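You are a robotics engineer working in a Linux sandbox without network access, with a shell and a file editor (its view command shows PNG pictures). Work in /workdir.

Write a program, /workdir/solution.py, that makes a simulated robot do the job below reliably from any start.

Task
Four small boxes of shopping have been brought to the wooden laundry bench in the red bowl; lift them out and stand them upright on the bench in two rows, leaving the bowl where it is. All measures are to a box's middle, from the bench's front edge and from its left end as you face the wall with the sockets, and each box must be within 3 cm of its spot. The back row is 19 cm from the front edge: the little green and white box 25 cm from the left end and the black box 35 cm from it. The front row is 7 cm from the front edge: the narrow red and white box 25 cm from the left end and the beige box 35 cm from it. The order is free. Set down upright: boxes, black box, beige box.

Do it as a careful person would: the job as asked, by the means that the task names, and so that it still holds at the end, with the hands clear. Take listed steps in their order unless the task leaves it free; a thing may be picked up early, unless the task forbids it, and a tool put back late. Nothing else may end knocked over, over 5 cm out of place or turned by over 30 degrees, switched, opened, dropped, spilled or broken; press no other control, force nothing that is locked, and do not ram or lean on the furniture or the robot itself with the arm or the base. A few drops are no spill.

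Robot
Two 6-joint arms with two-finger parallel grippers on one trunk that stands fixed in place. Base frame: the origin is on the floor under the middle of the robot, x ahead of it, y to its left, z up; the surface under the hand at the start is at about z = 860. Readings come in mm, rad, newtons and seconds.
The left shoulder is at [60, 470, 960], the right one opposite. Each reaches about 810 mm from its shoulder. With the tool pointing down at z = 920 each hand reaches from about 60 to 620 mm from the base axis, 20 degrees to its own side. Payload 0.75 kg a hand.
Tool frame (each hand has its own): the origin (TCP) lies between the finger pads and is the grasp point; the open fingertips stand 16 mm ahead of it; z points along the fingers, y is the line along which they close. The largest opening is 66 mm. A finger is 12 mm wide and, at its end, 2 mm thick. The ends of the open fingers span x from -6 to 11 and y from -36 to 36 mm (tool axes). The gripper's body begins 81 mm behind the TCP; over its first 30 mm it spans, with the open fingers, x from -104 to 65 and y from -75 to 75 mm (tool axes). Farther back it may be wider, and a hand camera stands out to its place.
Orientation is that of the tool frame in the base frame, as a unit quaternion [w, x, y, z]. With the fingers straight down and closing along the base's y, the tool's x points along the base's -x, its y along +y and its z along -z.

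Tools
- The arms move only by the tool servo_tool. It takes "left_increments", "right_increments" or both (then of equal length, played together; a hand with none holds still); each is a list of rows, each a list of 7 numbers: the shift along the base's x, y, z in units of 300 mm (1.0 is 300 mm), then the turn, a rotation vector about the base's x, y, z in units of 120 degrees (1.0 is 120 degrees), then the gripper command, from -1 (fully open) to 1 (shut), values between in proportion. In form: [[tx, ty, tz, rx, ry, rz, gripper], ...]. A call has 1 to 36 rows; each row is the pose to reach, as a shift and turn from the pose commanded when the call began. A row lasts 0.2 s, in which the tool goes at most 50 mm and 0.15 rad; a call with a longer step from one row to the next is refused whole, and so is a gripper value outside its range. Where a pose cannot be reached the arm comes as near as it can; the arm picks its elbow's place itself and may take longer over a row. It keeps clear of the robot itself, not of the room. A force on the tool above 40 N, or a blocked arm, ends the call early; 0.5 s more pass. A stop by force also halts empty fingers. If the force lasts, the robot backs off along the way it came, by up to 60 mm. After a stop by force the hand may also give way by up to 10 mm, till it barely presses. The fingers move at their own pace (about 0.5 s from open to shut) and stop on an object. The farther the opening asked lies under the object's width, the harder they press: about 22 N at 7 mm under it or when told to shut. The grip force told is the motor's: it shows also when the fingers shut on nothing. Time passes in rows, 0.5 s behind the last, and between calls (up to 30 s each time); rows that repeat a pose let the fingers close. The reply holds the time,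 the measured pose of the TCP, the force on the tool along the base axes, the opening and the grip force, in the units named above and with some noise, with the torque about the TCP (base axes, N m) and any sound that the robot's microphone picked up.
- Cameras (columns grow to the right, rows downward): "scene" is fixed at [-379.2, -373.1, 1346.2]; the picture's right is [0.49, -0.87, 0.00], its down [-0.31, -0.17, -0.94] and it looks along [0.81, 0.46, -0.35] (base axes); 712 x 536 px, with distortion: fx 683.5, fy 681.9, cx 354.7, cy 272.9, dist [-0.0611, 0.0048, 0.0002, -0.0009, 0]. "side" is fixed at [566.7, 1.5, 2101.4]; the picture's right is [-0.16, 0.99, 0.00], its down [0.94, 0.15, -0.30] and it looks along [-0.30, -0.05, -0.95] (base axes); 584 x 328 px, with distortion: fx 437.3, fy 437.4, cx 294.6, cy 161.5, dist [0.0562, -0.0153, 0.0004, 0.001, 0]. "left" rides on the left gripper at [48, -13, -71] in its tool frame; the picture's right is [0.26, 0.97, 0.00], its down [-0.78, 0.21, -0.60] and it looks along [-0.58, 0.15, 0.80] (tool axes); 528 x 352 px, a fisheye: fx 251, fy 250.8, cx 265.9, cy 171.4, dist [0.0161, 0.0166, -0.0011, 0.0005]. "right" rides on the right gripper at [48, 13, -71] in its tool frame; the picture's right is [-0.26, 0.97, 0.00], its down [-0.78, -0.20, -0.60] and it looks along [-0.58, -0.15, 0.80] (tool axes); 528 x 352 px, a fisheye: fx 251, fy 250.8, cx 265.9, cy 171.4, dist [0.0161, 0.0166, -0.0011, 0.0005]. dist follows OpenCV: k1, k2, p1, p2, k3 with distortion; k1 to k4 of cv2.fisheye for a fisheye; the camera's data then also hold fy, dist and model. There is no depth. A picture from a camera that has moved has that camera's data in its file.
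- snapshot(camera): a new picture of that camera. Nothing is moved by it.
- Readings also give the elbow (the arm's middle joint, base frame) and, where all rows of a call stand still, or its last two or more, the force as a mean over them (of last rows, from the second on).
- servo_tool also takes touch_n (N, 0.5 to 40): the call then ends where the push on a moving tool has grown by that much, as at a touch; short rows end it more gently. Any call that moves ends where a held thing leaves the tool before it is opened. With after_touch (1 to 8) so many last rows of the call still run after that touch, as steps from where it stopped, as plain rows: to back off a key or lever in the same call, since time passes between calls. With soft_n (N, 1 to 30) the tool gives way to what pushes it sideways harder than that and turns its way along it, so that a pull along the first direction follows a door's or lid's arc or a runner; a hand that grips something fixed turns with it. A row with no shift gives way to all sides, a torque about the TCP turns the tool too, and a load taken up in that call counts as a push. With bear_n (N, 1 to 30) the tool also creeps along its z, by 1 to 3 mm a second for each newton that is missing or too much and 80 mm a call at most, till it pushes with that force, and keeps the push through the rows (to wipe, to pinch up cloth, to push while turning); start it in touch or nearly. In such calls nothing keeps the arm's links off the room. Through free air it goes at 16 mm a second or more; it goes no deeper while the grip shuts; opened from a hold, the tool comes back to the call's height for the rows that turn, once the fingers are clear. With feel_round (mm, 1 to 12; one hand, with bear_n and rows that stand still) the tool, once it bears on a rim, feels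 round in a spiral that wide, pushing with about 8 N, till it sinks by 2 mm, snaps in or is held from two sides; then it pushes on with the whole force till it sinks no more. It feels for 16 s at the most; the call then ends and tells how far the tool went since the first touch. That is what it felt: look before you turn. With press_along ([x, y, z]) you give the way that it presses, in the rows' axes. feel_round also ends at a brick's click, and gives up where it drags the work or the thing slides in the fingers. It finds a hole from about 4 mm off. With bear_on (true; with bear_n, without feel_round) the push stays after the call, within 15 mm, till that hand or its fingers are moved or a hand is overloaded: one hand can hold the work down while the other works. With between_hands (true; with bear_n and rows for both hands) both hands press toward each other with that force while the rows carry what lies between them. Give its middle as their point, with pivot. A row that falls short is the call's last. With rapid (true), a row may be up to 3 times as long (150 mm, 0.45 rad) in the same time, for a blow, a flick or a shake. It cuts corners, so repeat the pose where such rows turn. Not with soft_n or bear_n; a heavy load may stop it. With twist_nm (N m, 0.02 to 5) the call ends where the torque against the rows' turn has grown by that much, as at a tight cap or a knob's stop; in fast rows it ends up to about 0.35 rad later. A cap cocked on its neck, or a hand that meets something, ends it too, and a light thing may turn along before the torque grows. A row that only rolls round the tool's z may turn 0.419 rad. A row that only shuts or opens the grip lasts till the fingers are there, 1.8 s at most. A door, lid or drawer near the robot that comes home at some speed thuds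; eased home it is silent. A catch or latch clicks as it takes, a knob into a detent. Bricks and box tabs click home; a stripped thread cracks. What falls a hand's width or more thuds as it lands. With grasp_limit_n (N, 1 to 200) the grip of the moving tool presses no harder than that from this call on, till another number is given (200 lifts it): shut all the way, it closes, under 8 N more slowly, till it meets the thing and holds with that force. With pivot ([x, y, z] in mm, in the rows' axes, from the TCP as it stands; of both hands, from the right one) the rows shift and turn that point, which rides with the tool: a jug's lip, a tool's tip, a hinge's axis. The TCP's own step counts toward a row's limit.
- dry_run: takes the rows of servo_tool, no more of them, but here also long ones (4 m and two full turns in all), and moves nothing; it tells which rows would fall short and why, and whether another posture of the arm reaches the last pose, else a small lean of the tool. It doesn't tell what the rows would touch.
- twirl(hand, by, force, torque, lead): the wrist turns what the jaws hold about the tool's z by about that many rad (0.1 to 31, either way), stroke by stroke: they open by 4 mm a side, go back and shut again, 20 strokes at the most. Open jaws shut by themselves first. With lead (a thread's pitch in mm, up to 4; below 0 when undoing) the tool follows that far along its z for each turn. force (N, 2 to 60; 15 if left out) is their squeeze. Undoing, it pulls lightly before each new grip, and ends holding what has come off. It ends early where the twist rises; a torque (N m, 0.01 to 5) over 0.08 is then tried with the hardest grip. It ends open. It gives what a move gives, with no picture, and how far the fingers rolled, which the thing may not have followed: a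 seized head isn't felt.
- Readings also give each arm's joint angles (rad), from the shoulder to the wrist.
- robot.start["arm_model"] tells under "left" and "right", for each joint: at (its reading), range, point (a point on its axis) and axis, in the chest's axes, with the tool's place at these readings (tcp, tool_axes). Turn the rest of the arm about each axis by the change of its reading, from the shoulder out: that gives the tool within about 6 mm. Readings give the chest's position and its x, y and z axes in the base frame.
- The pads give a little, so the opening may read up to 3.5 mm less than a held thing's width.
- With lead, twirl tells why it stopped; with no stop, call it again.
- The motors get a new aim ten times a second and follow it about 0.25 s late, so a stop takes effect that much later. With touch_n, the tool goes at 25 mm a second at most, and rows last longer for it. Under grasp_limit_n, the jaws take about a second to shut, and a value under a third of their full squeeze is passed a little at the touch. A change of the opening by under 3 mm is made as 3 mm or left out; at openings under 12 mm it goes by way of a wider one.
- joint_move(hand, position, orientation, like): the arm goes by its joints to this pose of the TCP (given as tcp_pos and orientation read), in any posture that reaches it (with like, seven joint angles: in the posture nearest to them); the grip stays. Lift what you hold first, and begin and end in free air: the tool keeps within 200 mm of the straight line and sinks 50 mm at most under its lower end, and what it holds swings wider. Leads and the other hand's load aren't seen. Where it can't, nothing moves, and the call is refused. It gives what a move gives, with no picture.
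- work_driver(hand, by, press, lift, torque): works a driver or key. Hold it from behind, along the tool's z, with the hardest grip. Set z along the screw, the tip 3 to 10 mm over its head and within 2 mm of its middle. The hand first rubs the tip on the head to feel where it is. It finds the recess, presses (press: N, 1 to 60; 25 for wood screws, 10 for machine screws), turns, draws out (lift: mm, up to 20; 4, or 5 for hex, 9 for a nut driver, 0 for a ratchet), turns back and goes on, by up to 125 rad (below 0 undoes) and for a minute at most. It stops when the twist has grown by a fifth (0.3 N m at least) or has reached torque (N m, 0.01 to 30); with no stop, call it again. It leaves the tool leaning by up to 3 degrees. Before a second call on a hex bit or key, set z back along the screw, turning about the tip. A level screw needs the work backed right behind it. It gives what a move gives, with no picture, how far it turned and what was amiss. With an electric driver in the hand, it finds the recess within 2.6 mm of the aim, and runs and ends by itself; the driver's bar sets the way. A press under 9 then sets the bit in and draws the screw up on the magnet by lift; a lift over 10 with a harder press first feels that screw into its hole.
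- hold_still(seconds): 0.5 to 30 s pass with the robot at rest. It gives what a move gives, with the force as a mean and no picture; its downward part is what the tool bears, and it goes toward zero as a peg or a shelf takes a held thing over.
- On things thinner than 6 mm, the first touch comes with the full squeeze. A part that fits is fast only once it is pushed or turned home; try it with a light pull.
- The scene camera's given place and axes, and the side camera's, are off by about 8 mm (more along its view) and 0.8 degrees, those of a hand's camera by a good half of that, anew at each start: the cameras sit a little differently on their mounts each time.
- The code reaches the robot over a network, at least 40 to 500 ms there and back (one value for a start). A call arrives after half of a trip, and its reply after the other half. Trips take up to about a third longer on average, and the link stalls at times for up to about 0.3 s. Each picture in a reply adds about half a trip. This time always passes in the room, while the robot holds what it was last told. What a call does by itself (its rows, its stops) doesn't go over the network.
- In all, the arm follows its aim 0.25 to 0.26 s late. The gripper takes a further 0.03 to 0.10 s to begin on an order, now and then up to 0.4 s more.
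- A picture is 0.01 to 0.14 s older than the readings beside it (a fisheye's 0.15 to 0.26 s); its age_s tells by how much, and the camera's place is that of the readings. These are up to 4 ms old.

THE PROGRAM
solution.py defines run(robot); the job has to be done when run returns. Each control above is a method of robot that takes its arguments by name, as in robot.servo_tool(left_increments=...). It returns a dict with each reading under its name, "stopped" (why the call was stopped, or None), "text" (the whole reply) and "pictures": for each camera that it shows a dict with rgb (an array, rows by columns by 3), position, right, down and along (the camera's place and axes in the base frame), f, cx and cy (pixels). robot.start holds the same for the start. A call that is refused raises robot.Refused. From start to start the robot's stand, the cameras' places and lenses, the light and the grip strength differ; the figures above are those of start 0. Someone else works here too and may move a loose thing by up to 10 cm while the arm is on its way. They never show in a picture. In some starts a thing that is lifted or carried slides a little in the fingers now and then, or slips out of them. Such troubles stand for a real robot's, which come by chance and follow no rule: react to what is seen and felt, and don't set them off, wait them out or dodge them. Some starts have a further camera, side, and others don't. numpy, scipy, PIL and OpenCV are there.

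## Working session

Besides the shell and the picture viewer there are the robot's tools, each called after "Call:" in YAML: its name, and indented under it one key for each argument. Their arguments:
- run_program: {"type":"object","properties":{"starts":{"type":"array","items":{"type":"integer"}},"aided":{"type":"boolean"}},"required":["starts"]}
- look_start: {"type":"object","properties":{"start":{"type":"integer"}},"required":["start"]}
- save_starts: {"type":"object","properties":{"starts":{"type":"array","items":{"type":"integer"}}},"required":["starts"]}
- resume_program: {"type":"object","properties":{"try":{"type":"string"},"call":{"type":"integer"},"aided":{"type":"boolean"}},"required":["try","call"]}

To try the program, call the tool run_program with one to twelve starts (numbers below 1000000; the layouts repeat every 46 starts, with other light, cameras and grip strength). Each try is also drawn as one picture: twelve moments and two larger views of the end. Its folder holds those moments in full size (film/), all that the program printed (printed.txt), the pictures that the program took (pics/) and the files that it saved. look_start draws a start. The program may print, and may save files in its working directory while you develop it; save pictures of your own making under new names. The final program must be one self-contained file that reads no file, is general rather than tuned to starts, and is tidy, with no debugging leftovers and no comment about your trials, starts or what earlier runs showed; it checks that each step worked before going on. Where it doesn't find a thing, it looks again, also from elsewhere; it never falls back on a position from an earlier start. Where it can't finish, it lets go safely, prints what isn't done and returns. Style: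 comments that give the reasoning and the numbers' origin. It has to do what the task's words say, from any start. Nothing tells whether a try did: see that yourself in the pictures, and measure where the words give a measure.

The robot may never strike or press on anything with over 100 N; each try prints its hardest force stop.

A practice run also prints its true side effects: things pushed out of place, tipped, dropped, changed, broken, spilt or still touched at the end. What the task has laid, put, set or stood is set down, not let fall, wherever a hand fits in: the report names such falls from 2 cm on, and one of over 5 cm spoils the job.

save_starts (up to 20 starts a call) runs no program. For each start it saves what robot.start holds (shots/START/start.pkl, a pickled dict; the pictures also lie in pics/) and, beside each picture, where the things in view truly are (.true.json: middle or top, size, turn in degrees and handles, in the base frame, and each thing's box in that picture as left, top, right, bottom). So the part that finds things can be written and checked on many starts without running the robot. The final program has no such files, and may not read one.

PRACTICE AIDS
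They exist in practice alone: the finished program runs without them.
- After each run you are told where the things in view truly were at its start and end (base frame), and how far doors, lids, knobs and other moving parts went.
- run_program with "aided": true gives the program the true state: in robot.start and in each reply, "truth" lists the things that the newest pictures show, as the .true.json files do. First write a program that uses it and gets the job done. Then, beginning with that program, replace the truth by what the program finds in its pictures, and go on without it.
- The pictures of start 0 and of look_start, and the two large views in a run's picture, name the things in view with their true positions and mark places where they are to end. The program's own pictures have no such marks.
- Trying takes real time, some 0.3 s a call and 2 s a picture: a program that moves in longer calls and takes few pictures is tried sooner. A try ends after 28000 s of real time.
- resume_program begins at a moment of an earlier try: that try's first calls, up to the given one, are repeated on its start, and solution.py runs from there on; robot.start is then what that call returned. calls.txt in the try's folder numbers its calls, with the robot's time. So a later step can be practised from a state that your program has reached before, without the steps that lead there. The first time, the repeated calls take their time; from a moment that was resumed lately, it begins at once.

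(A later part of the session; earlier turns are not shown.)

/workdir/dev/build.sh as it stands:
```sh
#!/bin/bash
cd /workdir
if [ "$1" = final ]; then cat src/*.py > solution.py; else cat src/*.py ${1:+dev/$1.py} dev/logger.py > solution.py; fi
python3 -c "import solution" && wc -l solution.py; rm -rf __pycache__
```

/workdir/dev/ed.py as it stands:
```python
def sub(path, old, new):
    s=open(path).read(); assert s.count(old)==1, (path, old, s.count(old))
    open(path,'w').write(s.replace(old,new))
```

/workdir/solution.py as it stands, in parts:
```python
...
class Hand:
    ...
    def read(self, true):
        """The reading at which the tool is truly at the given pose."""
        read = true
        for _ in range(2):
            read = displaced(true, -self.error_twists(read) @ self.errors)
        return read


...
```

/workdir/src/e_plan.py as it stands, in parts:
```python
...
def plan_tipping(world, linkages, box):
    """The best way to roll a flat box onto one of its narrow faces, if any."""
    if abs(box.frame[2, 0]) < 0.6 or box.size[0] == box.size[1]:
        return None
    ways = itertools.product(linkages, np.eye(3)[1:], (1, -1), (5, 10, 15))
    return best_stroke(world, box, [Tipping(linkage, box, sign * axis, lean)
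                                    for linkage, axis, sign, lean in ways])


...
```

```bash
cd /workdir; python3 - <<'EOF'
import sys
sys.path.insert(0, 'dev')
from ed import sub
sub('src/e_plan.py', '''    ways = itertools.product(linkages, np.eye(3)[1:], (1, -1), (5, 10, 15))
''', '''    # A side over three times as long as the box is thick would jam under the push and be crushed.
    axes = np.eye(3)[1:][box.size[1:] < 3 * box.size[0]]
    ways = itertools.product(linkages, axes, (1, -1), (5, 10, 15))
''')
EOF
dev/build.sh final; awk 'length>104{print FILENAME": "FNR}' solution.py
python3 - <<'EOF'
import ast,re,collections
src=open('/workdir/solution.py').read()
tree=ast.parse(src)
names=set()
for n in ast.walk(tree):
    if isinstance(n,(ast.FunctionDef,ast.ClassDef)): names.add(n.name)
for n in tree.body:
    if isinstance(n,ast.Assign):
        for t in n.targets:
            for x in ast.walk(t):
                if isinstance(x,ast.Name): names.add(x.id)
for n in ast.walk(tree):
    if isinstance(n,ast.Attribute) and isinstance(n.ctx,ast.Store): names.add(n.attr)
for n in sorted(names):
    c=len(re.findall(r'\b'+n+r'\b',src))
    if c<2: print('unused',n)
print(re.findall(r'(?i).*\b(?:truth|debug|pickle|open\(|trial|earlier run|start \d).*',src))
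EOF
```

```text
1760 solution.py
unused __str__
[]
```

Call:
run_program:
  starts: [130,131,132,133,134,135,136,137,138,139,140,141]
  aided: false

```text
start 130: the program ran to its end; ended at 798 s after 290 calls; force stops 0; side effects: none; picture: runs/038_start130/film.png
truly, at the start (base frame, mm): laces box middle [315.0, -110.0, 924.0], turned -90.0 degrees; laundry bench top [441.0, -520.0, 860.0], turned -90.0 degrees; floss box middle [405.0, -110.0, 899.0], turned -90.0 degrees; black dye box middle [405.0, -200.0, 914.0], turned -90.0 degrees; plasters box middle [315.0, -200.0, 914.0], turned -90.0 degrees; washing up bowl middle [360.0, -200.0, 935.0], turned 0.0 degrees; comb middle [520.0, 20.0, 862.0], turned -90.0 degrees; folded glasses middle [570.0, 240.0, 881.0], turned -90.0 degrees; wristwatch middle [620.0, 70.0, 865.0], turned -90.0 degrees; toothbrush middle [620.0, -192.0, 869.0], turned -180.0 degrees
truly, at the end (base frame, mm): laces box middle [272.0, 132.0, 920.0], turned 180.0 degrees; laundry bench top [441.0, -520.0, 860.0], turned -90.0 degrees; floss box middle [391.0, 126.0, 895.0], turned -90.0 degrees; black dye box middle [392.0, 28.0, 910.0], turned -90.0 degrees; plasters box middle [269.0, 29.0, 910.0], turned -91.0 degrees; washing up bowl middle [360.0, -200.0, 935.0], turned 0.0 degrees; rechargeable battery middle [565.0, -390.0, 885.0], turned -90.0 degrees; comb middle [520.0, 20.0, 862.0], turned -90.0 degrees; rechargeable battery middle [580.0, -430.0, 885.0], turned -90.0 degrees; rechargeable battery middle [580.0, -350.0, 885.0], turned -90.0 degrees; handkerchief middle [554.0, -565.0, 861.0], its own corners [[469.0, -476.0, 862.0], [465.0, -639.0, 862.0], [629.0, -649.0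, 861.0], [634.0, -484.0, 862.0]], 100% lying open; folded glasses middle [570.0, 240.0, 881.0], turned -90.0 degrees; wristwatch middle [620.0, 70.0, 865.0], turned -90.0 degrees; electric toothbrush head middle [676.0, -625.0, 1065.0], turned to -0.0 degrees (shut 0.0, open 360.0)
truly, parts that move: bathroom door handle turns from 0 (shut) to 40 (open) degrees: -0 at the start, -0 to -0 on the way, -0 at the end; bathroom door turns from 0 (shut) to 100 (open) degrees: 92 at the start, 92 to 92 on the way, 92 at the end; ultraviolet steriliser start button slides from 0 (shut) to 3 (open) mm: -0 at the start, -0 to -0 on the way, -0 at the end; battery charger contact lid turns from 0 (shut) to 160 (open) degrees: -0 at the start, -0 to -0 on the way, -0 at the end; ultraviolet steriliser lid turns from 0 (shut) to 100 (open) degrees: -0 at the start, -0 to -0 on the way, -0 at the end; door latch bolt slides from 0 (shut) to 9 (open) mm: -0 at the start, -0 to -0 on the way, -0 at the end; electric toothbrush head turns from 0 (shut) to 360 (open) degrees: -0 at the start, -0 to -0 on the way, -0 at the end; ultrasonic cleaner lid turns from 0 (shut) to 100 (open) degrees: -0 at the start, -0 to -0 on the way, -0 at the end
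Trying again: a box slipped out of the right hand.
Trying again: a box slipped out of the right hand.
All four boxes stand on their spots.

start 131: the program ran to its end; ended at 524 s after 222 calls; force stops 0; side effects: none; picture: runs/038_start131/film.png
truly, at the start (base frame, mm): laces box middle [315.0, -60.0, 924.0], turned -90.0 degrees; laundry bench top [441.0, -470.0, 860.0], turned -90.0 degrees; floss box middle [405.0, -60.0, 899.0], turned -90.0 degrees; black dye box middle [405.0, -150.0, 914.0], turned -90.0 degrees; plasters box middle [315.0, -150.0, 914.0], turned -90.0 degrees; washing up bowl middle [360.0, -150.0, 935.0], turned 0.0 degrees; comb middle [520.0, 70.0, 862.0], turned -90.0 degrees; folded glasses middle [570.0, 290.0, 881.0], turned -90.0 degrees; wristwatch middle [620.0, 120.0, 865.0], turned -90.0 degrees; toothbrush middle [620.0, -143.0, 869.0], turned 180.0 degrees; rechargeable battery middle [580.0, -300.0, 885.0], turned -90.0 degrees; rechargeable battery middle [565.0, -340.0, 885.0], turned -90.0 degrees
truly, at the end (base frame, mm): laces box middle [273.0, 181.0, 920.0], turned 180.0 degrees; laundry bench top [441.0, -470.0, 860.0], turned -90.0 degrees; floss box middle [391.0, 178.0, 895.0], turned 90.0 degrees; black dye box middle [393.0, 78.0, 910.0], turned -90.0 degrees; plasters box middle [274.0, 77.0, 910.0], turned -90.0 degrees; washing up bowl middle [360.0, -150.0, 935.0], turned 0.0 degrees; comb middle [520.0, 70.0, 862.0], turned -90.0 degrees; rechargeable battery middle [565.0, -340.0, 885.0], turned -90.0 degrees; rechargeable battery middle [580.0, -380.0, 885.0], turned -90.0 degrees; handkerchief middle [554.0, -515.0, 861.0], its own corners [[469.0, -426.0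, 862.0], [465.0, -589.0, 862.0], [629.0, -599.0, 861.0], [634.0, -434.0, 862.0]], 100% lying open; folded glasses middle [570.0, 290.0, 881.0], turned -90.0 degrees; rechargeable battery middle [580.0, -300.0, 885.0], turned -90.0 degrees; wristwatch middle [620.0, 120.0, 865.0], turned -90.0 degrees; electric toothbrush head middle [675.0, -575.0, 1065.0], turned to -0.0 degrees (shut 0.0, open 360.0); electric toothbrush middle [685.0, -575.0, 965.0], turned -90.0 degrees
truly, parts that move: bathroom door handle turns from 0 (shut) to 40 (open) degrees: -0 at the start, -0 to -0 on the way, -0 at the end; bathroom door turns from 0 (shut) to 100 (open) degrees: 92 at the start, 92 to 92 on the way, 92 at the end; ultraviolet steriliser start button slides from 0 (shut) to 3 (open) mm: -0 at the start, -0 to -0 on the way, -0 at the end; battery charger contact lid turns from 0 (shut) to 160 (open) degrees: -0 at the start, -0 to -0 on the way, -0 at the end; ultraviolet steriliser lid turns from 0 (shut) to 100 (open) degrees: -0 at the start, -0 to -0 on the way, -0 at the end; ultrasonic cleaner lid turns from 0 (shut) to 100 (open) degrees: -0 at the start, -0 to -0 on the way, -0 at the end; laundry bench left top drawer slides from 0 (shut) to 390 (open) mm: 0 at the start, 0 to 0 on the way, 0 at the end; ultrasonic cleaner start button slides from 0 (shut) to 3 (open) mm: -0 at the start, -0 to -0 on the way, -0 at the end
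All four boxes stand on their spots.

start 132: the program ran to its end; ended at 477 s after 198 calls; force stops 0; side effects: none; picture: runs/038_start132/film.png
truly, at the start (base frame, mm): laces box middle [315.0, -110.0, 924.0], turned -90.0 degrees; laundry bench top [441.0, -520.0, 860.0], turned -90.0 degrees; floss box middle [405.0, -110.0, 899.0], turned -90.0 degrees; black dye box middle [405.0, -200.0, 914.0], turned -90.0 degrees; plasters box middle [315.0, -200.0, 914.0], turned -90.0 degrees; washing up bowl middle [360.0, -200.0, 935.0], turned 0.0 degrees; comb middle [520.0, 20.0, 862.0], turned -90.0 degrees; folded glasses middle [570.0, 240.0, 881.0], turned -90.0 degrees; rechargeable battery middle [580.0, -350.0, 885.0], turned -90.0 degrees; wristwatch middle [620.0, 70.0, 865.0], turned -90.0 degrees; toothbrush middle [620.0, -193.0, 869.0], turned 180.0 degrees; rechargeable battery middle [565.0, -390.0, 885.0], turned -90.0 degrees; laundry bench left top drawer middle [399.0, 75.0, 659.0], slid to 0.0 (shut 0.0, open 390.0); rechargeable battery middle [580.0, -430.0, 885.0], turned -90.0 degrees
truly, at the end (base frame, mm): laces box middle [270.0, 134.0, 920.0], turned 179.0 degrees; laundry bench top [441.0, -520.0, 860.0], turned -90.0 degrees; floss box middle [391.0, 129.0, 895.0], turned 90.0 degrees; black dye box middle [391.0, 32.0, 910.0], turned -90.0 degrees; plasters box middle [272.0, 30.0, 910.0], turned -90.0 degrees; washing up bowl middle [360.0, -200.0, 935.0], turned 0.0 degrees; rechargeable battery middle [565.0, -390.0, 885.0], turned -90.0 degrees; rechargeable battery middle [580.0, -430.0, 885.0], turned -90.0 degrees; comb middle [520.0, 20.0, 862.0], turned -90.0 degrees; rechargeable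 battery middle [580.0, -350.0, 885.0], turned -90.0 degrees; handkerchief middle [554.0, -565.0, 861.0], its own corners [[469.0, -476.0, 862.0], [465.0, -639.0, 862.0], [629.0, -649.0, 861.0], [634.0, -484.0, 862.0]], 100% lying open; folded glasses middle [570.0, 240.0, 881.0], turned -90.0 degrees; wristwatch middle [620.0, 70.0, 865.0], turned -90.0 degrees; electric toothbrush head middle [675.0, -625.0, 1065.0], turned to -0.0 degrees (shut 0.0, open 360.0)
truly, parts that move: laundry bench left top drawer slides from 0 (shut) to 390 (open) mm: 0 at the start, 0 to 0 on the way, 0 at the end; bathroom door handle turns from 0 (shut) to 40 (open) degrees: -0 at the start, -0 to -0 on the way, -0 at the end; door latch bolt slides from 0 (shut) to 9 (open) mm: -0 at the start, -0 to -0 on the way, -0 at the end; electric toothbrush head turns from 0 (shut) to 360 (open) degrees: -0 at the start, -0 to -0 on the way, -0 at the end; bathroom door turns from 0 (shut) to 100 (open) degrees: 92 at the start, 92 to 92 on the way, 92 at the end; ultraviolet steriliser start button slides from 0 (shut) to 3 (open) mm: -0 at the start, -0 to -0 on the way, -0 at the end; ultrasonic cleaner start button slides from 0 (shut) to 3 (open) mm: -0 at the start, -0 to -0 on the way, -0 at the end; ultrasonic cleaner lid turns from 0 (shut) to 100 (open) degrees: -0 at the start, -0 to -0 on the way, -0 at the end
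All four boxes stand on their spots.

start 133: the program ran to its end; ended at 582 s after 222 calls; force stops 0; side effects: none; picture: runs/038_start133/film.png
truly, at the start (base frame, mm): laces box middle [315.0, -60.0, 924.0], turned -90.0 degrees; laundry bench top [441.0, -470.0, 860.0], turned -90.0 degrees; floss box middle [405.0, -60.0, 899.0], turned -90.0 degrees; black dye box middle [405.0, -150.0, 914.0], turned -90.0 degrees; plasters box middle [315.0, -150.0, 914.0], turned -90.0 degrees; washing up bowl middle [360.0, -150.0, 935.0], turned 0.0 degrees; mouth guard middle [530.0, -120.0, 865.0], turned -90.0 degrees; comb middle [520.0, 70.0, 862.0], turned -90.0 degrees; toothbrush middle [620.0, -142.0, 869.0], turned -180.0 degrees; folded glasses middle [570.0, 290.0, 881.0], turned -90.0 degrees; rechargeable battery middle [580.0, -300.0, 885.0], turned -90.0 degrees; rechargeable battery middle [565.0, -340.0, 885.0], turned -90.0 degrees; wristwatch middle [620.0, 120.0, 865.0], turned -90.0 degrees
truly, at the end (base frame, mm): laces box middle [271.0, 178.0, 920.0], turned -90.0 degrees; laundry bench top [441.0, -470.0, 860.0], turned -90.0 degrees; floss box middle [390.0, 178.0, 895.0], turned 89.0 degrees; black dye box middle [392.0, 79.0, 910.0], turned -90.0 degrees; plasters box middle [273.0, 77.0, 910.0], turned -90.0 degrees; washing up bowl middle [360.0, -150.0, 935.0], turned 0.0 degrees; comb middle [520.0, 70.0, 862.0], turned -90.0 degrees; rechargeable battery middle [565.0, -340.0, 885.0], turned -90.0 degrees; rechargeable battery middle [580.0, -380.0, 885.0], turned -90.0 degrees; handkerchief middle [554.0, -515.0, 861.0], its own corners [[469.0, -426.0, 862.0], [465.0, -589.0, 862.0],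 [629.0, -599.0, 861.0], [634.0, -434.0, 862.0]], 100% lying open; rechargeable battery middle [580.0, -300.0, 885.0], turned -90.0 degrees; folded glasses middle [570.0, 290.0, 881.0], turned -90.0 degrees; wristwatch middle [620.0, 120.0, 865.0], turned -90.0 degrees; electric toothbrush head middle [676.0, -575.0, 1065.0], turned to -0.0 degrees (shut 0.0, open 360.0); mouth guard middle [530.0, -120.0, 865.0], turned -90.0 degrees; bobbin middle [550.0, -680.0, 866.0], turned -90.0 degrees
truly, parts that move: electric toothbrush head turns from 0 (shut) to 360 (open) degrees: -0 at the start, -0 to -0 on the way, -0 at the end; bathroom door handle turns from 0 (shut) to 40 (open) degrees: -0 at the start, -0 to -0 on the way, -0 at the end; bathroom door turns from 0 (shut) to 100 (open) degrees: 92 at the start, 92 to 92 on the way, 92 at the end; ultraviolet steriliser start button slides from 0 (shut) to 3 (open) mm: -0 at the start, -0 to -0 on the way, -0 at the end; battery charger contact lid turns from 0 (shut) to 160 (open) degrees: -0 at the start, -0 to -0 on the way, -0 at the end; ultrasonic cleaner start button slides from 0 (shut) to 3 (open) mm: -0 at the start, -0 to -0 on the way, -0 at the end; laundry bench left top drawer slides from 0 (shut) to 390 (open) mm: 0 at the start, 0 to 0 on the way, 0 at the end; ultraviolet steriliser lid turns from 0 (shut) to 100 (open) degrees: -0 at the start, -0 to -0 on the way, -0 at the end
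All four boxes stand on their spots.

start 134: the program ran to its end; ended at 405 s after 173 calls; force stops 0; side effects: none; picture: runs/038_start134/film.png
truly, at the start (base frame, mm): laces box middle [315.0, -110.0, 924.0], turned -90.0 degrees; laundry bench top [441.0, -520.0, 860.0], turned -90.0 degrees; floss box middle [405.0, -110.0, 899.0], turned -90.0 degrees; black dye box middle [405.0, -200.0, 914.0], turned -90.0 degrees; plasters box middle [315.0, -200.0, 914.0], turned -90.0 degrees; washing up bowl middle [360.0, -200.0, 935.0], turned 0.0 degrees; comb middle [520.0, 20.0, 862.0], turned -90.0 degrees; folded glasses middle [570.0, 240.0, 881.0], turned -90.0 degrees; wristwatch middle [620.0, 70.0, 865.0], turned -90.0 degrees; rechargeable battery middle [565.0, -390.0, 885.0], turned -90.0 degrees; laundry bench left top drawer middle [399.0, 75.0, 659.0], slid to 0.0 (shut 0.0, open 390.0)
truly, at the end (base frame, mm): laces box middle [271.0, 127.0, 920.0], turned -90.0 degrees; laundry bench top [441.0, -520.0, 860.0], turned -90.0 degrees; floss box middle [391.0, 128.0, 895.0], turned 90.0 degrees; black dye box middle [392.0, 29.0, 910.0], turned -90.0 degrees; plasters box middle [273.0, 29.0, 910.0], turned -90.0 degrees; washing up bowl middle [360.0, -200.0, 935.0], turned 0.0 degrees; rechargeable battery middle [565.0, -390.0, 885.0], turned -90.0 degrees; rechargeable battery middle [580.0, -430.0, 885.0], turned -90.0 degrees; comb middle [520.0, 20.0, 862.0], turned -90.0 degrees; rechargeable battery middle [580.0, -350.0, 885.0], turned -90.0 degrees; handkerchief middle [554.0, -565.0, 861.0], its own corners [[469.0, -476.0, 862.0], [465.0, -639.0, 862.0], [629.0, -649.0, 861.0], [634.0, -484.0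, 862.0]], 100% lying open; folded glasses middle [570.0, 240.0, 881.0], turned -90.0 degrees; wristwatch middle [620.0, 70.0, 865.0], turned -90.0 degrees; electric toothbrush head middle [676.0, -625.0, 1065.0], turned to -0.0 degrees (shut 0.0, open 360.0)
truly, parts that move: laundry bench left top drawer slides from 0 (shut) to 390 (open) mm: 0 at the start, 0 to 0 on the way, 0 at the end; bathroom door handle turns from 0 (shut) to 40 (open) degrees: -0 at the start, -0 to -0 on the way, -0 at the end; bathroom door turns from 0 (shut) to 100 (open) degrees: 92 at the start, 92 to 92 on the way, 92 at the end; ultraviolet steriliser start button slides from 0 (shut) to 3 (open) mm: -0 at the start, -0 to -0 on the way, -0 at the end; door latch bolt slides from 0 (shut) to 9 (open) mm: -0 at the start, -0 to -0 on the way, -0 at the end; battery charger contact lid turns from 0 (shut) to 160 (open) degrees: -0 at the start, -0 to -0 on the way, -0 at the end; electric toothbrush head turns from 0 (shut) to 360 (open) degrees: -0 at the start, -0 to -0 on the way, -0 at the end; ultrasonic cleaner start button slides from 0 (shut) to 3 (open) mm: -0 at the start, -0 to -0 on the way, -0 at the end
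All four boxes stand on their spots.

start 135: the program ran to its end; ended at 628 s after 264 calls; force stops 0; side effects: none; picture: runs/038_start135/film.png
truly, at the start (base frame, mm): laces box middle [315.0, -60.0, 924.0], turned -90.0 degrees; laundry bench top [441.0, -470.0, 860.0], turned -90.0 degrees; floss box middle [405.0, -60.0, 899.0], turned -90.0 degrees; black dye box middle [405.0, -150.0, 914.0], turned -90.0 degrees; plasters box middle [315.0, -150.0, 914.0], turned -90.0 degrees; washing up bowl middle [360.0, -150.0, 935.0], turned 0.0 degrees; comb middle [520.0, 70.0, 862.0], turned -90.0 degrees; folded glasses middle [570.0, 290.0, 881.0], turned -90.0 degrees; rechargeable battery middle [580.0, -300.0, 885.0], turned -90.0 degrees; wristwatch middle [620.0, 120.0, 865.0], turned -90.0 degrees; toothbrush middle [620.0, -142.0, 869.0], turned -180.0 degrees; rechargeable battery middle [565.0, -340.0, 885.0], turned -90.0 degrees; rechargeable battery middle [580.0, -380.0, 885.0], turned -90.0 degrees; ultrasonic cleaner start button middle [712.0, 200.0, 915.0], slid to -0.0 (shut 0.0, open 3.0); ultraviolet steriliser start button middle [707.0, -140.0, 900.0], slid to -0.0 (shut 0.0, open 3.0); sponge middle [642.0, 371.0, 876.0]
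truly, at the end (base frame, mm): laces box middle [279.0, 175.0, 920.0], turned -90.0 degrees; laundry bench top [441.0, -470.0, 860.0], turned -90.0 degrees; floss box middle [392.0, 176.0, 895.0], turned 90.0 degrees; black dye box middle [391.0, 74.0, 910.0], turned -90.0 degrees; plasters box middle [273.0, 76.0, 910.0], turned -90.0 degrees; washing up bowl middle [360.0, -150.0, 935.0], turned 0.0 degrees; comb middle [520.0, 70.0, 862.0], turned -90.0 degrees; rechargeable battery middle [565.0, -340.0, 885.0], turned -90.0 degrees; rechargeable battery middle [580.0, -380.0, 885.0], turned -90.0 degrees; handkerchief middle [554.0, -515.0, 861.0], its own corners [[469.0, -426.0, 862.0], [465.0, -589.0, 862.0], [629.0, -599.0, 861.0], [634.0, -434.0, 862.0]], 100% lying open; rechargeable battery middle [580.0, -300.0, 885.0], turned -90.0 degrees; folded glasses middle [570.0, 290.0, 881.0], turned -90.0 degrees; wristwatch middle [620.0, 120.0, 865.0], turned -90.0 degrees; electric toothbrush head middle [676.0, -575.0, 1065.0], turned to -0.0 degrees (shut 0.0, open 360.0); electric toothbrush middle [685.0, -575.0, 965.0], turned -90.0 degrees; ultrasonic cleaner start button middle [712.0, 200.0, 915.0], slid to -0.0 (shut 0.0, open 3.0)
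truly, parts that move: ultrasonic cleaner start button slides from 0 (shut) to 3 (open) mm: -0 at the start, -0 to -0 on the way, -0 at the end; ultraviolet steriliser start button slides from 0 (shut) to 3 (open) mm: -0 at the start, -0 to -0 on the way, -0 at the end; bathroom door handle turns from 0 (shut) to 40 (open) degrees: -0 at the start, -0 to -0 on the way, -0 at the end; bathroom door turns from 0 (shut) to 100 (open) degrees: 92 at the start, 92 to 92 on the way, 92 at the end; battery charger contact lid turns from 0 (shut) to 160 (open) degrees: -0 at the start, -0 to -0 on the way, -0 at the end; laundry bench left top drawer slides from 0 (shut) to 390 (open) mm: 0 at the start, 0 to 0 on the way, 0 at the end; ultraviolet steriliser lid turns from 0 (shut) to 100 (open) degrees: -0 at the start, -0 to -0 on the way, -0 at the end; ultrasonic cleaner lid turns from 0 (shut) to 100 (open) degrees: -0 at the start, -0 to -0 on the way, -0 at the end
Trying again: a box slipped out of the right hand.
All four boxes stand on their spots.

start 136: the program ran to its end; ended at 433 s after 175 calls; force stops 0; side effects: none; picture: runs/038_start136/film.png
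truly, at the start (base frame, mm): laces box middle [315.0, -110.0, 924.0], turned -90.0 degrees; laundry bench top [441.0, -520.0, 860.0], turned -90.0 degrees; floss box middle [405.0, -110.0, 899.0], turned -90.0 degrees; black dye box middle [405.0, -200.0, 914.0], turned -90.0 degrees; plasters box middle [315.0, -200.0, 914.0], turned -90.0 degrees; washing up bowl middle [360.0, -200.0, 935.0], turned 0.0 degrees; comb middle [520.0, 20.0, 862.0], turned -90.0 degrees; folded glasses middle [570.0, 240.0, 881.0], turned -90.0 degrees; wristwatch middle [620.0, 70.0, 865.0], turned -90.0 degrees; laundry bench left top drawer middle [399.0, 75.0, 659.0], slid to 0.0 (shut 0.0, open 390.0); toothbrush middle [620.0, -192.0, 869.0], turned -180.0 degrees; rechargeable battery middle [580.0, -350.0, 885.0], turned -90.0 degrees; rechargeable battery middle [565.0, -390.0, 885.0], turned -90.0 degrees
truly, at the end (base frame, mm): laces box middle [272.0, 126.0, 920.0], turned -90.0 degrees; laundry bench top [441.0, -520.0, 860.0], turned -90.0 degrees; floss box middle [391.0, 129.0, 895.0], turned 90.0 degrees; black dye box middle [391.0, 31.0, 910.0], turned -90.0 degrees; plasters box middle [271.0, 31.0, 910.0], turned -89.0 degrees; washing up bowl middle [360.0, -200.0, 935.0], turned 0.0 degrees; rechargeable battery middle [565.0, -390.0, 885.0], turned -90.0 degrees; rechargeable battery middle [580.0, -430.0, 885.0], turned -90.0 degrees; comb middle [520.0, 20.0, 862.0], turned -90.0 degrees; rechargeable battery middle [580.0, -350.0, 885.0], turned -90.0 degrees; handkerchief middle [554.0, -565.0, 861.0], its own corners [[469.0, -476.0, 862.0], [465.0, -639.0, 862.0], [629.0, -649.0, 861.0], [634.0, -484.0, 862.0]], 100% lying open; folded glasses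 middle [570.0, 240.0, 881.0], turned -90.0 degrees; wristwatch middle [620.0, 70.0, 865.0], turned -90.0 degrees; electric toothbrush head middle [676.0, -625.0, 1065.0], turned to -0.0 degrees (shut 0.0, open 360.0); toothbrush middle [620.0, -192.0, 869.0], turned -180.0 degrees
truly, parts that move: laundry bench left top drawer slides from 0 (shut) to 390 (open) mm: 0 at the start, 0 to 0 on the way, 0 at the end; bathroom door handle turns from 0 (shut) to 40 (open) degrees: -0 at the start, -0 to -0 on the way, -0 at the end; bathroom door turns from 0 (shut) to 100 (open) degrees: 92 at the start, 92 to 92 on the way, 92 at the end; ultraviolet steriliser start button slides from 0 (shut) to 3 (open) mm: -0 at the start, -0 to -0 on the way, -0 at the end; battery charger contact lid turns from 0 (shut) to 160 (open) degrees: -0 at the start, -0 to -0 on the way, -0 at the end; door latch bolt slides from 0 (shut) to 9 (open) mm: -0 at the start, -0 to -0 on the way, -0 at the end; ultrasonic cleaner start button slides from 0 (shut) to 3 (open) mm: -0 at the start, -0 to -0 on the way, -0 at the end; ultraviolet steriliser lid turns from 0 (shut) to 100 (open) degrees: -0 at the start, -0 to -0 on the way, -0 at the end
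All four boxes stand on their spots.

start 137: the program ran to its end; ended at 567 s after 246 calls; force stops 0; side effects: none; picture: runs/038_start137/film.png
truly, at the start (base frame, mm): laces box middle [315.0, -110.0, 924.0], turned -90.0 degrees; laundry bench top [441.0, -520.0, 860.0], turned -90.0 degrees; floss box middle [405.0, -110.0, 899.0], turned -90.0 degrees; black dye box middle [405.0, -200.0, 914.0], turned -90.0 degrees; plasters box middle [315.0, -200.0, 914.0], turned -90.0 degrees; washing up bowl middle [360.0, -200.0, 935.0], turned 0.0 degrees; mouth guard middle [530.0, -170.0, 865.0], turned -90.0 degrees; comb middle [520.0, 20.0, 862.0], turned -90.0 degrees; toothbrush middle [620.0, -192.0, 869.0], turned -180.0 degrees; rechargeable battery middle [580.0, -350.0, 885.0], turned -90.0 degrees; folded glasses middle [570.0, 240.0, 881.0], turned -90.0 degrees; rechargeable battery middle [565.0, -390.0, 885.0], turned -90.0 degrees; wristwatch middle [620.0, 70.0, 865.0], turned -90.0 degrees; rechargeable battery middle [580.0, -430.0, 885.0], turned -90.0 degrees; laundry bench left top drawer middle [399.0, 75.0, 659.0], slid to 0.0 (shut 0.0, open 390.0); ultraviolet steriliser start button middle [707.0, -190.0, 900.0], slid to -0.0 (shut 0.0, open 3.0)
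truly, at the end (base frame, mm): laces box middle [273.0, 135.0, 920.0], turned 0.0 degrees; laundry bench top [441.0, -520.0, 860.0], turned -90.0 degrees; floss box middle [393.0, 128.0, 895.0], turned 91.0 degrees; black dye box middle [394.0, 25.0, 910.0], turned -90.0 degrees; plasters box middle [270.0, 31.0, 910.0], turned -90.0 degrees; washing up bowl middle [360.0, -199.0, 935.0], turned 0.0 degrees; rechargeable battery middle [565.0, -390.0, 885.0], turned -90.0 degrees; comb middle [520.0, 20.0, 862.0], turned -90.0 degrees; rechargeable battery middle [580.0, -430.0, 885.0], turned -90.0 degrees; rechargeable battery middle [580.0, -350.0, 885.0], turned -90.0 degrees; handkerchief middle [554.0, -565.0, 861.0], its own corners [[469.0, -476.0, 862.0], [465.0, -639.0, 862.0], [629.0, -649.0, 861.0], [634.0, -484.0, 862.0]], 100% lying open; folded glasses middle [570.0, 240.0, 881.0], turned -90.0 degrees; wristwatch middle [620.0, 70.0, 865.0], turned -90.0 degrees; mouth guard middle [530.0, -170.0, 865.0], turned -90.0 degrees; electric toothbrush head middle [676.0, -625.0, 1065.0], turned to -0.0 degrees (shut 0.0, open 360.0)
truly, parts that move: laundry bench left top drawer slides from 0 (shut) to 390 (open) mm: 0 at the start, 0 to 0 on the way, 0 at the end; ultraviolet steriliser start button slides from 0 (shut) to 3 (open) mm: -0 at the start, -0 to -0 on the way, -0 at the end; bathroom door handle turns from 0 (shut) to 40 (open) degrees: -0 at the start, -0 to -0 on the way, -0 at the end; bathroom door turns from 0 (shut) to 100 (open) degrees: 92 at the start, 92 to 92 on the way, 92 at the end; door latch bolt slides from 0 (shut) to 9 (open) mm: -0 at the start, -0 to -0 on the way, -0 at the end; electric toothbrush head turns from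 0 (shut) to 360 (open) degrees: -0 at the start, -0 to -0 on the way, -0 at the end; ultrasonic cleaner start button slides from 0 (shut) to 3 (open) mm: -0 at the start, -0 to -0 on the way, -0 at the end; ultraviolet steriliser lid turns from 0 (shut) to 100 (open) degrees: -0 at the start, -0 to -0 on the way, -0 at the end
Trying again: a box slipped out of the right hand.
All four boxes stand on their spots.

start 138: the program ran to its end; ended at 344 s after 148 calls; force stops 0; side effects: none; picture: runs/038_start138/film.png
truly, at the start (base frame, mm): laces box middle [315.0, -160.0, 924.0], turned -90.0 degrees; floss box middle [405.0, -160.0, 899.0], turned -90.0 degrees; black dye box middle [405.0, -250.0, 914.0], turned -90.0 degrees; plasters box middle [315.0, -250.0, 914.0], turned -90.0 degrees; washing up bowl middle [360.0, -250.0, 935.0], turned 0.0 degrees; comb middle [520.0, -30.0, 862.0], turned -90.0 degrees; folded glasses middle [570.0, 190.0, 881.0], turned -90.0 degrees; rechargeable battery middle [580.0, -480.0, 885.0], turned -90.0 degrees; ultraviolet steriliser start button middle [707.0, -240.0, 900.0], slid to -0.0 (shut 0.0, open 3.0); wristwatch middle [620.0, 20.0, 865.0], turned -90.0 degrees
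truly, at the end (base frame, mm): laces box middle [274.0, 81.0, 920.0], turned 180.0 degrees; floss box middle [395.0, 80.0, 895.0], turned 91.0 degrees; black dye box middle [395.0, -26.0, 910.0], turned -90.0 degrees; plasters box middle [274.0, -21.0, 910.0], turned -90.0 degrees; washing up bowl middle [360.0, -250.0, 935.0], turned 0.0 degrees; rechargeable battery middle [565.0, -440.0, 885.0], turned -90.0 degrees; rechargeable battery middle [580.0, -480.0, 885.0], turned -90.0 degrees; comb middle [520.0, -30.0, 862.0], turned -90.0 degrees; handkerchief middle [554.0, -615.0, 861.0], its own corners [[469.0, -526.0, 862.0], [465.0, -689.0, 862.0], [629.0, -699.0, 861.0], [634.0, -534.0, 862.0]], 100% lying open; folded glasses middle [570.0, 190.0, 881.0], turned -90.0 degrees; toothbrush middle [620.0, -242.0, 869.0], turned -180.0 degrees; wristwatch middle [620.0, 20.0, 865.0], turned -90.0 degrees
truly, parts that move: ultraviolet steriliser start button slides from 0 (shut) to 3 (open) mm: -0 at the start, -0 to -0 on the way, -0 at the end; bathroom door handle turns from 0 (shut) to 40 (open) degrees: -0 at the start, -0 to -0 on the way, -0 at the end; laundry bench left top drawer slides from 0 (shut) to 390 (open) mm: 0 at the start, 0 to 0 on the way, 0 at the end; bathroom door turns from 0 (shut) to 100 (open) degrees: 92 at the start, 92 to 92 on the way, 92 at the end; ultraviolet steriliser lid turns from 0 (shut) to 100 (open) degrees: -0 at the start, -0 to -0 on the way, -0 at the end; battery charger contact lid turns from 0 (shut) to 160 (open) degrees: -0 at the start, -0 to -0 on the way, -0 at the end; ultrasonic cleaner start button slides from 0 (shut) to 3 (open) mm: -0 at the start, -0 to -0 on the way, -0 at the end; ultrasonic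 cleaner lid turns from 0 (shut) to 100 (open) degrees: -0 at the start, -0 to -0 on the way, -0 at the end
All four boxes stand on their spots.

start 139: the program ran to its end; ended at 772 s after 216 calls; force stops 0; side effects: none; picture: runs/038_start139/film.png
truly, at the start (base frame, mm): laces box middle [315.0, -60.0, 924.0], turned -90.0 degrees; floss box middle [405.0, -60.0, 899.0], turned -90.0 degrees; black dye box middle [405.0, -150.0, 914.0], turned -90.0 degrees; plasters box middle [315.0, -150.0, 914.0], turned -90.0 degrees; washing up bowl middle [360.0, -150.0, 935.0], turned 0.0 degrees; comb middle [520.0, 70.0, 862.0], turned -90.0 degrees; folded glasses middle [570.0, 290.0, 881.0], turned -90.0 degrees; wristwatch middle [620.0, 120.0, 865.0], turned -90.0 degrees; toothbrush middle [620.0, -143.0, 869.0], turned 180.0 degrees; ultrasonic cleaner start button middle [712.0, 200.0, 915.0], slid to -0.0 (shut 0.0, open 3.0); sponge middle [643.0, 371.0, 876.0]
truly, at the end (base frame, mm): laces box middle [270.0, 175.0, 920.0], turned 180.0 degrees; laundry bench top [441.0, -470.0, 860.0], turned -90.0 degrees; floss box middle [393.0, 176.0, 895.0], turned -90.0 degrees; black dye box middle [271.0, 39.0, 910.0], turned -90.0 degrees; plasters box middle [315.0, -150.0, 914.0], turned -90.0 degrees; washing up bowl middle [360.0, -150.0, 935.0], turned 0.0 degrees; comb middle [520.0, 70.0, 862.0], turned -90.0 degrees; rechargeable battery middle [580.0, -380.0, 885.0], turned -90.0 degrees; handkerchief middle [554.0, -515.0, 861.0], its own corners [[469.0, -426.0, 862.0], [465.0, -589.0, 862.0], [629.0, -599.0, 861.0], [634.0, -434.0, 862.0]], 100% lying open; folded glasses middle [570.0, 290.0, 881.0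], turned -90.0 degrees; electric toothbrush head middle [675.0, -575.0, 1065.0], turned to -0.0 degrees (shut 0.0, open 360.0); wristwatch middle [620.0, 120.0, 865.0], turned -90.0 degrees; electric toothbrush middle [685.0, -575.0, 965.0], turned -90.0 degrees
truly, parts that move: ultrasonic cleaner start button slides from 0 (shut) to 3 (open) mm: -0 at the start, -0 to -0 on the way, -0 at the end; bathroom door handle turns from 0 (shut) to 40 (open) degrees: -0 at the start, -0 to -0 on the way, -0 at the end; bathroom door turns from 0 (shut) to 100 (open) degrees: 92 at the start, 92 to 92 on the way, 92 at the end; ultraviolet steriliser start button slides from 0 (shut) to 3 (open) mm: -0 at the start, -0 to -0 on the way, -0 at the end; battery charger contact lid turns from 0 (shut) to 160 (open) degrees: -0 at the start, -0 to -0 on the way, -0 at the end; ultraviolet steriliser lid turns from 0 (shut) to 100 (open) degrees: -0 at the start, -0 to -0 on the way, -0 at the end; laundry bench left top drawer slides from 0 (shut) to 390 (open) mm: 0 at the start, 0 to 0 on the way, 0 at the end; ultrasonic cleaner lid turns from 0 (shut) to 100 (open) degrees: -0 at the start, -0 to -0 on the way, -0 at the end
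Trying again: the black box is not where it was.
Not done (what is left was not found, or has no safe grip). Not on its spot: the black box, the beige box.

start 140: the program ran to its end; ended at 634 s after 282 calls; force stops 0; side effects: none; picture: runs/038_start140/film.png
truly, at the start (base frame, mm): laces box middle [315.0, -110.0, 924.0], turned -90.0 degrees; laundry bench top [441.0, -520.0, 860.0], turned -90.0 degrees; floss box middle [405.0, -110.0, 899.0], turned -90.0 degrees; black dye box middle [405.0, -200.0, 914.0], turned -90.0 degrees; plasters box middle [315.0, -200.0, 914.0], turned -90.0 degrees; washing up bowl middle [360.0, -200.0, 935.0], turned 0.0 degrees; rechargeable battery middle [580.0, -350.0, 885.0], turned -90.0 degrees; rechargeable battery middle [565.0, -390.0, 885.0], turned -90.0 degrees; comb middle [520.0, 20.0, 862.0], turned -90.0 degrees; toothbrush middle [620.0, -193.0, 869.0], turned 180.0 degrees; rechargeable battery middle [580.0, -430.0, 885.0], turned -90.0 degrees; folded glasses middle [570.0, 240.0, 881.0], turned -90.0 degrees; ultraviolet steriliser start button middle [707.0, -190.0, 900.0], slid to -0.0 (shut 0.0, open 3.0); wristwatch middle [620.0, 70.0, 865.0], turned -90.0 degrees
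truly, at the end (base frame, mm): laces box middle [266.0, 126.0, 920.0], turned -90.0 degrees; laundry bench top [441.0, -520.0, 860.0], turned -90.0 degrees; floss box middle [391.0, 128.0, 895.0], turned 91.0 degrees; black dye box middle [393.0, 27.0, 910.0], turned -90.0 degrees; plasters box middle [270.0, 30.0, 910.0], turned -90.0 degrees; washing up bowl middle [360.0, -200.0, 935.0], turned 0.0 degrees; rechargeable battery middle [565.0, -390.0, 885.0], turned -90.0 degrees; rechargeable battery middle [580.0, -430.0, 885.0], turned -90.0 degrees; comb middle [520.0, 20.0, 862.0], turned -90.0 degrees; rechargeable battery middle [580.0, -350.0, 885.0], turned -90.0 degrees; handkerchief middle [554.0, -565.0, 861.0], its own corners [[469.0, -476.0, 862.0], [465.0, -639.0, 862.0], [629.0, -649.0, 861.0], [634.0, -484.0, 862.0]], 100% lying open; folded glasses middle [570.0, 240.0, 881.0], turned -90.0 degrees; wristwatch middle [620.0, 70.0, 865.0], turned -90.0 degrees; electric toothbrush head middle [675.0, -625.0, 1065.0], turned to -0.0 degrees (shut 0.0, open 360.0)
truly, parts that move: ultraviolet steriliser start button slides from 0 (shut) to 3 (open) mm: -0 at the start, -0 to -0 on the way, -0 at the end; laundry bench left top drawer slides from 0 (shut) to 390 (open) mm: 0 at the start, 0 to 0 on the way, 0 at the end; bathroom door handle turns from 0 (shut) to 40 (open) degrees: -0 at the start, -0 to -0 on the way, -0 at the end; door latch bolt slides from 0 (shut) to 9 (open) mm: -0 at the start, -0 to -0 on the way, -0 at the end; bathroom door turns from 0 (shut) to 100 (open) degrees: 92 at the start, 92 to 92 on the way, 92 at the end; ultrasonic cleaner start button slides from 0 (shut) to 3 (open) mm: -0 at the start, -0 to -0 on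 the way, -0 at the end; electric toothbrush head turns from 0 (shut) to 360 (open) degrees: -0 at the start, -0 to -0 on the way, -0 at the end
Trying again: a box slipped out of the left hand.
All four boxes stand on their spots.

start 141: the program ran to its end; ended at 460 s after 143 calls; force stops 7, the hardest at 43 N; side effects: plasters box tipped; bowl was pushed out of place; comb was pushed out of place; bowl was to be left alone; picture: runs/038_start141/film.png
truly, at the start (base frame, mm): laces box middle [315.0, -160.0, 924.0], turned -90.0 degrees; laundry bench top [441.0, -570.0, 860.0], turned -90.0 degrees; floss box middle [405.0, -160.0, 899.0], turned -90.0 degrees; black dye box middle [405.0, -250.0, 914.0], turned -90.0 degrees; plasters box middle [315.0, -250.0, 914.0], turned -90.0 degrees; washing up bowl middle [360.0, -250.0, 935.0], turned 0.0 degrees; comb middle [520.0, -30.0, 862.0], turned -90.0 degrees; rechargeable battery middle [580.0, -480.0, 885.0], turned -90.0 degrees; toothbrush middle [620.0, -243.0, 869.0], turned 180.0 degrees; folded glasses middle [570.0, 190.0, 881.0], turned -90.0 degrees; wristwatch middle [620.0, 20.0, 865.0], turned -90.0 degrees; ultraviolet steriliser start button middle [707.0, -240.0, 900.0], slid to -0.0 (shut 0.0, open 3.0); handkerchief middle [554.0, -615.0, 861.0], its own corners [[469.0, -526.0, 862.0], [465.0, -689.0, 862.0], [629.0, -699.0, 861.0], [634.0, -534.0, 862.0]], 100% lying open; battery charger contact lid middle [755.0, -420.0, 930.0], turned to -0.0 degrees (shut 0.0, open 160.0); laundry bench left top drawer middle [399.0, 25.0, 659.0], slid to 0.0 (shut 0.0, open 390.0); battery charger middle [751.0, -420.0, 896.0], turned -90.0 degrees
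truly, at the end (base frame, mm): laces box middle [216.0, 120.0, 920.0], turned -77.0 degrees; laundry bench top [441.0, -570.0, 860.0], turned -90.0 degrees; floss box middle [305.0, -24.0, 899.0], turned -180.0 degrees; black dye box middle [390.0, 221.0, 910.0], turned -101.0 degrees; plasters box middle [485.0, 3.0, 879.0], turned -24.0 degrees; washing up bowl middle [388.0, -6.0, 935.0], turned 56.0 degrees; bathroom door handle middle [240.0, 659.0, 1009.0], turned to -0.0 degrees (shut 0.0, open 40.0); door latch bolt middle [146.0, 656.0, 1009.0], slid to -0.0 (shut 0.0, open 9.0); bathroom door middle [559.0, 670.0, 1032.0], turned to 92.0 degrees (shut 0.0, open 100.0); mouth guard middle [529.0, -220.0, 865.0], turned -90.0 degrees; comb middle [567.0, -13.0, 862.0], turned -96.0 degrees; folded glasses middle [570.0, 190.0, 881.0], turned -90.0 degrees; sponge middle [643.0, 271.0, 876.0]; toothbrush middle [620.0, -243.0, 869.0], turned 180.0 degrees; wristwatch middle [620.0, 20.0, 865.0], turned -90.0 degrees
truly, parts that move: ultraviolet steriliser start button slides from 0 (shut) to 3 (open) mm: -0 at the start, -0 to -0 on the way, -0 at the end; battery charger contact lid turns from 0 (shut) to 160 (open) degrees: -0 at the start, -0 to -0 on the way, -0 at the end; laundry bench left top drawer slides from 0 (shut) to 390 (open) mm: 0 at the start, 0 to 0 on the way, 0 at the end; ultrasonic cleaner start button slides from 0 (shut) to 3 (open) mm: -0 at the start, -0 to -0 on the way, -0 at the end; bathroom door handle turns from 0 (shut) to 40 (open) degrees: -0 at the start, -0 to -0 on the way, -0 at the end; door latch bolt slides from 0 (shut) to 9 (open) mm: -0 at the start, -0 to -0 on the way, -0 at the end; bathroom door turns from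 0 (shut) to 100 (open) degrees: 92 at the start, 92 to 92 on the way, 92 at the end; ultraviolet steriliser lid turns from 0 (shut) to 100 (open) degrees: -0 at the start, -0 to -0 on the way, -0 at the end
solution.py:1415: RuntimeWarning: divide by zero encountered in scalar divide
  part *= min(1, most / np.linalg.norm(part))
Trying again: the bowl is not where it was.
Not done (the bowl was not found). Not on its spot: the black box, the red box, the green box, the beige box.
```

View /workdir/runs/038_start141/film.png

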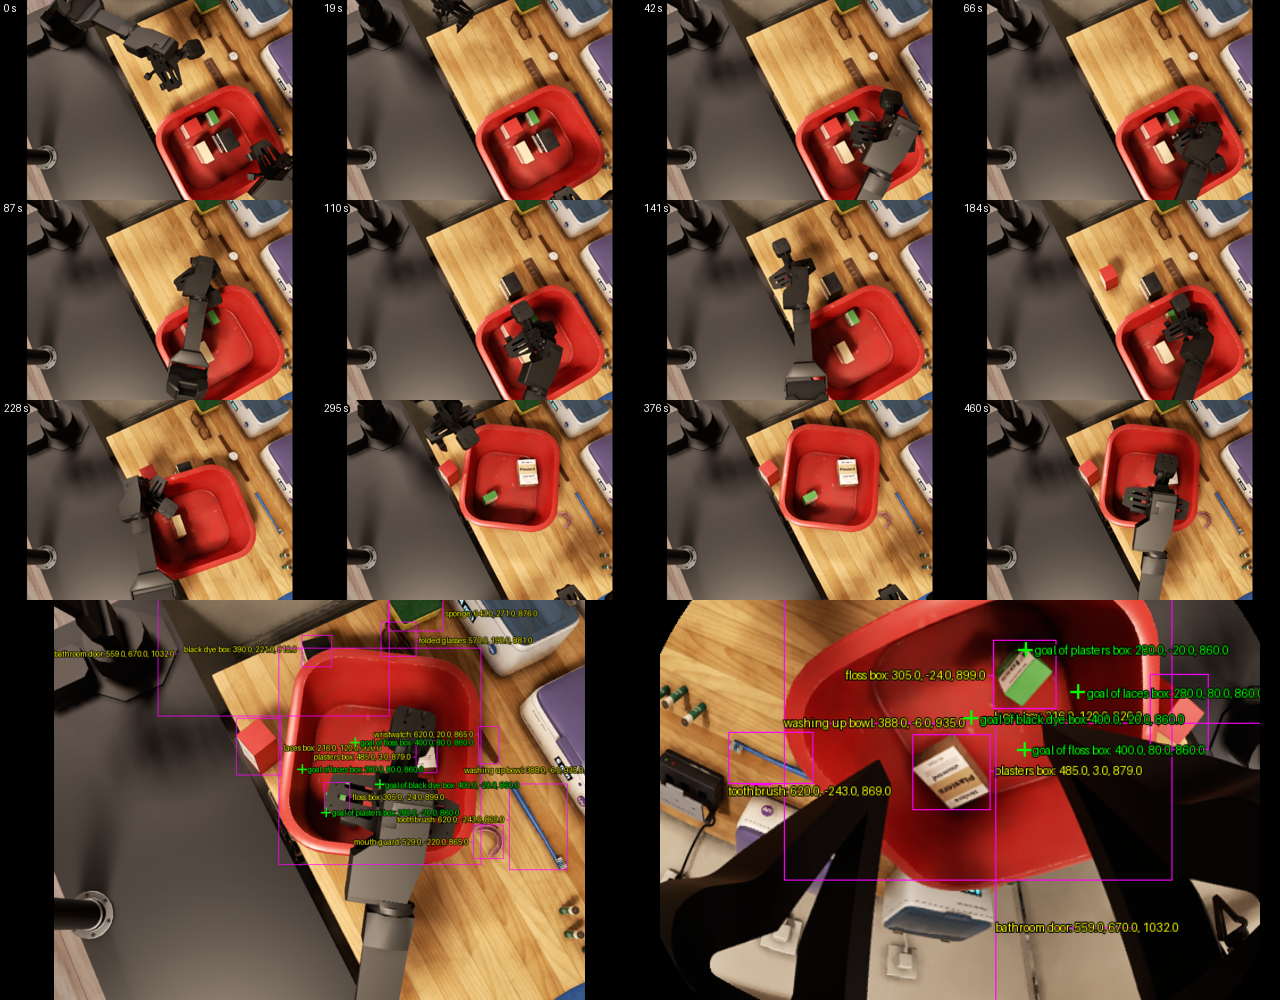

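```bash
cd /workdir; cat runs/038_start141/calls.txt | cut -c1-200 | head -150; ls runs/038_start141/pics | head -100
```

```text
1 2.4 s servo_tool
2 7.6 s servo_tool
3 7.8 s snapshot
4 12.8 s servo_tool
5 13.0 s snapshot
6 18.9 s servo_tool
7 19.1 s snapshot
8 23.7 s servo_tool
9 23.9 s snapshot
10 27.1 s servo_tool
11 31.8 s servo_tool
12 32.0 s snapshot
13 34.9 s servo_tool
14 35.1 s snapshot
15 41.9 s servo_tool
16 42.1 s snapshot
17 45.9 s servo_tool
18 46.1 s snapshot
19 55.3 s servo_tool
20 55.5 s snapshot
21 58.2 s servo_tool
22 58.4 s snapshot
23 60.4 s servo_tool
24 61.9 s servo_tool
25 62.1 s snapshot
26 64.1 s servo_tool
27 65.7 s servo_tool
28 67.2 s servo_tool
29 67.4 s snapshot
30 71.2 s servo_tool
31 75.7 s servo_tool
32 76.0 s snapshot
33 80.5 s servo_tool
34 84.8 s servo_tool
35 85.1 s snapshot
36 86.8 s servo_tool
37 88.3 s servo_tool
38 89.6 s servo_tool
39 91.0 s servo_tool
40 94.1 s servo_tool
41 96.7 s servo_tool
42 96.9 s snapshot
43 103.2 s servo_tool
44 107.7 s servo_tool
45 107.9 s snapshot
46 110.2 s servo_tool
47 110.4 s snapshot
48 112.2 s servo_tool
49 113.8 s servo_tool
50 114.0 s snapshot
51 116.1 s servo_tool
52 117.6 s servo_tool
53 119.2 s servo_tool
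54 119.4 s snapshot
55 123.1 s servo_tool
56 127.7 s servo_tool
57 127.9 s snapshot
58 133.6 s servo_tool
59 137.9 s servo_tool
60 138.1 s snapshot
61 139.6 s servo_tool
62 140.9 s servo_tool
63 142.3 s servo_tool
64 143.6 s servo_tool
65 145.9 s servo_tool
66 148.4 s servo_tool
67 148.6 s snapshot
68 173.5 s servo_tool
69 173.7 s snapshot
70 176.7 s servo_tool
71 176.9 s snapshot
72 178.8 s servo_tool
73 180.4 s servo_tool
74 180.6 s snapshot
75 182.5 s servo_tool
76 184.2 s servo_tool
77 185.7 s servo_tool
78 185.9 s snapshot
79 190.4 s servo_tool
80 193.6 s servo_tool
81 193.8 s snapshot
82 200.2 s servo_tool
83 205.5 s servo_tool
84 208.9 s servo_tool
85 209.1 s snapshot
86 210.6 s servo_tool
87 212.5 s servo_tool
88 214.6 s servo_tool
89 216.9 s servo_tool
90 218.8 s servo_tool
91 220.6 s servo_tool
92 227.9 s servo_tool
93 230.5 s servo_tool
94 230.7 s snapshot
95 235.9 s servo_tool
96 236.1 s snapshot
97 240.0 s servo_tool
98 240.2 s snapshot
99 243.0 s servo_tool
100 243.2 s snapshot
101 279.6 s servo_tool
102 286.8 s servo_tool
103 287.0 s snapshot
104 290.7 s servo_tool
105 290.9 s snapshot
106 294.7 s servo_tool
107 294.9 s snapshot
108 329.2 s servo_tool
109 332.3 s servo_tool
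110 332.6 s snapshot
111 336.2 s servo_tool
112 336.4 s snapshot
113 340.5 s servo_tool
114 340.7 s snapshot
115 351.7 s servo_tool
116 351.9 s snapshot
117 355.6 s servo_tool
118 355.8 s snapshot
119 359.9 s servo_tool
120 360.1 s snapshot
121 375.7 s servo_tool
122 382.4 s servo_tool
123 382.7 s snapshot
124 386.5 s servo_tool
125 386.7 s snapshot
126 389.6 s servo_tool
127 389.8 s snapshot
128 423.8 s servo_tool
129 424.0 s snapshot
130 426.5 s servo_tool
131 433.7 s servo_tool
132 438.4 s servo_tool
133 438.6 s snapshot
134 442.5 s servo_tool
135 442.7 s snapshot
136 446.2 s servo_tool
137 446.4 s snapshot
138 449.9 s servo_tool
139 450.1 s snapshot
140 456.3 s servo_tool
141 456.6 s snapshot
142 460.0 s servo_tool
143 460.2 s snapshot
000_left.json
000_left.png
000_right.json
000_right.png
000_scene.json
000_scene.png
000_side.json
000_side.png
004_left.json
004_left.png
007_left.json
007_left.png
010_left.json
010_left.png
012_left.json
012_left.png
016_right.json
016_right.png
019_right.json
019_right.png
022_right.json
022_right.png
024_right.json
024_right.png
027_right.json
027_right.png
029_right.json
029_right.png
033_right.json
033_right.png
038_right.json
038_right.png
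042_right.json
042_right.png
046_right.json
046_right.png
055_right.json
055_right.png
059_right.json
059_right.png
062_right.json
062_right.png
065_right.json
065_right.png
070_right.json
070_right.png
074_right.json
074_right.png
078_right.json
078_right.png
087_right.json
087_right.png
090_right.json
090_right.png
092_right.json
092_right.png
095_right.json
095_right.png
100_right.json
100_right.png
103_right.json
103_right.png
108_right.json
108_right.png
119_right.json
119_right.png
121_right.json
121_right.png
124_right.json
124_right.png
126_right.json
126_right.png
130_left.json
130_left.png
132_left.json
132_left.png
135_left.json
135_left.png
139_right.json
139_right.png
141_right.json
141_right.png
143_right.json
143_right.png
146_right.json
146_right.png
148_right.json
148_right.png
150_right.json
150_right.png
154_left.json
154_left.png
156_left.json
156_left.png
158_left.json
158_left.png
161_left.json
161_left.png
165_right.json
165_right.png
```

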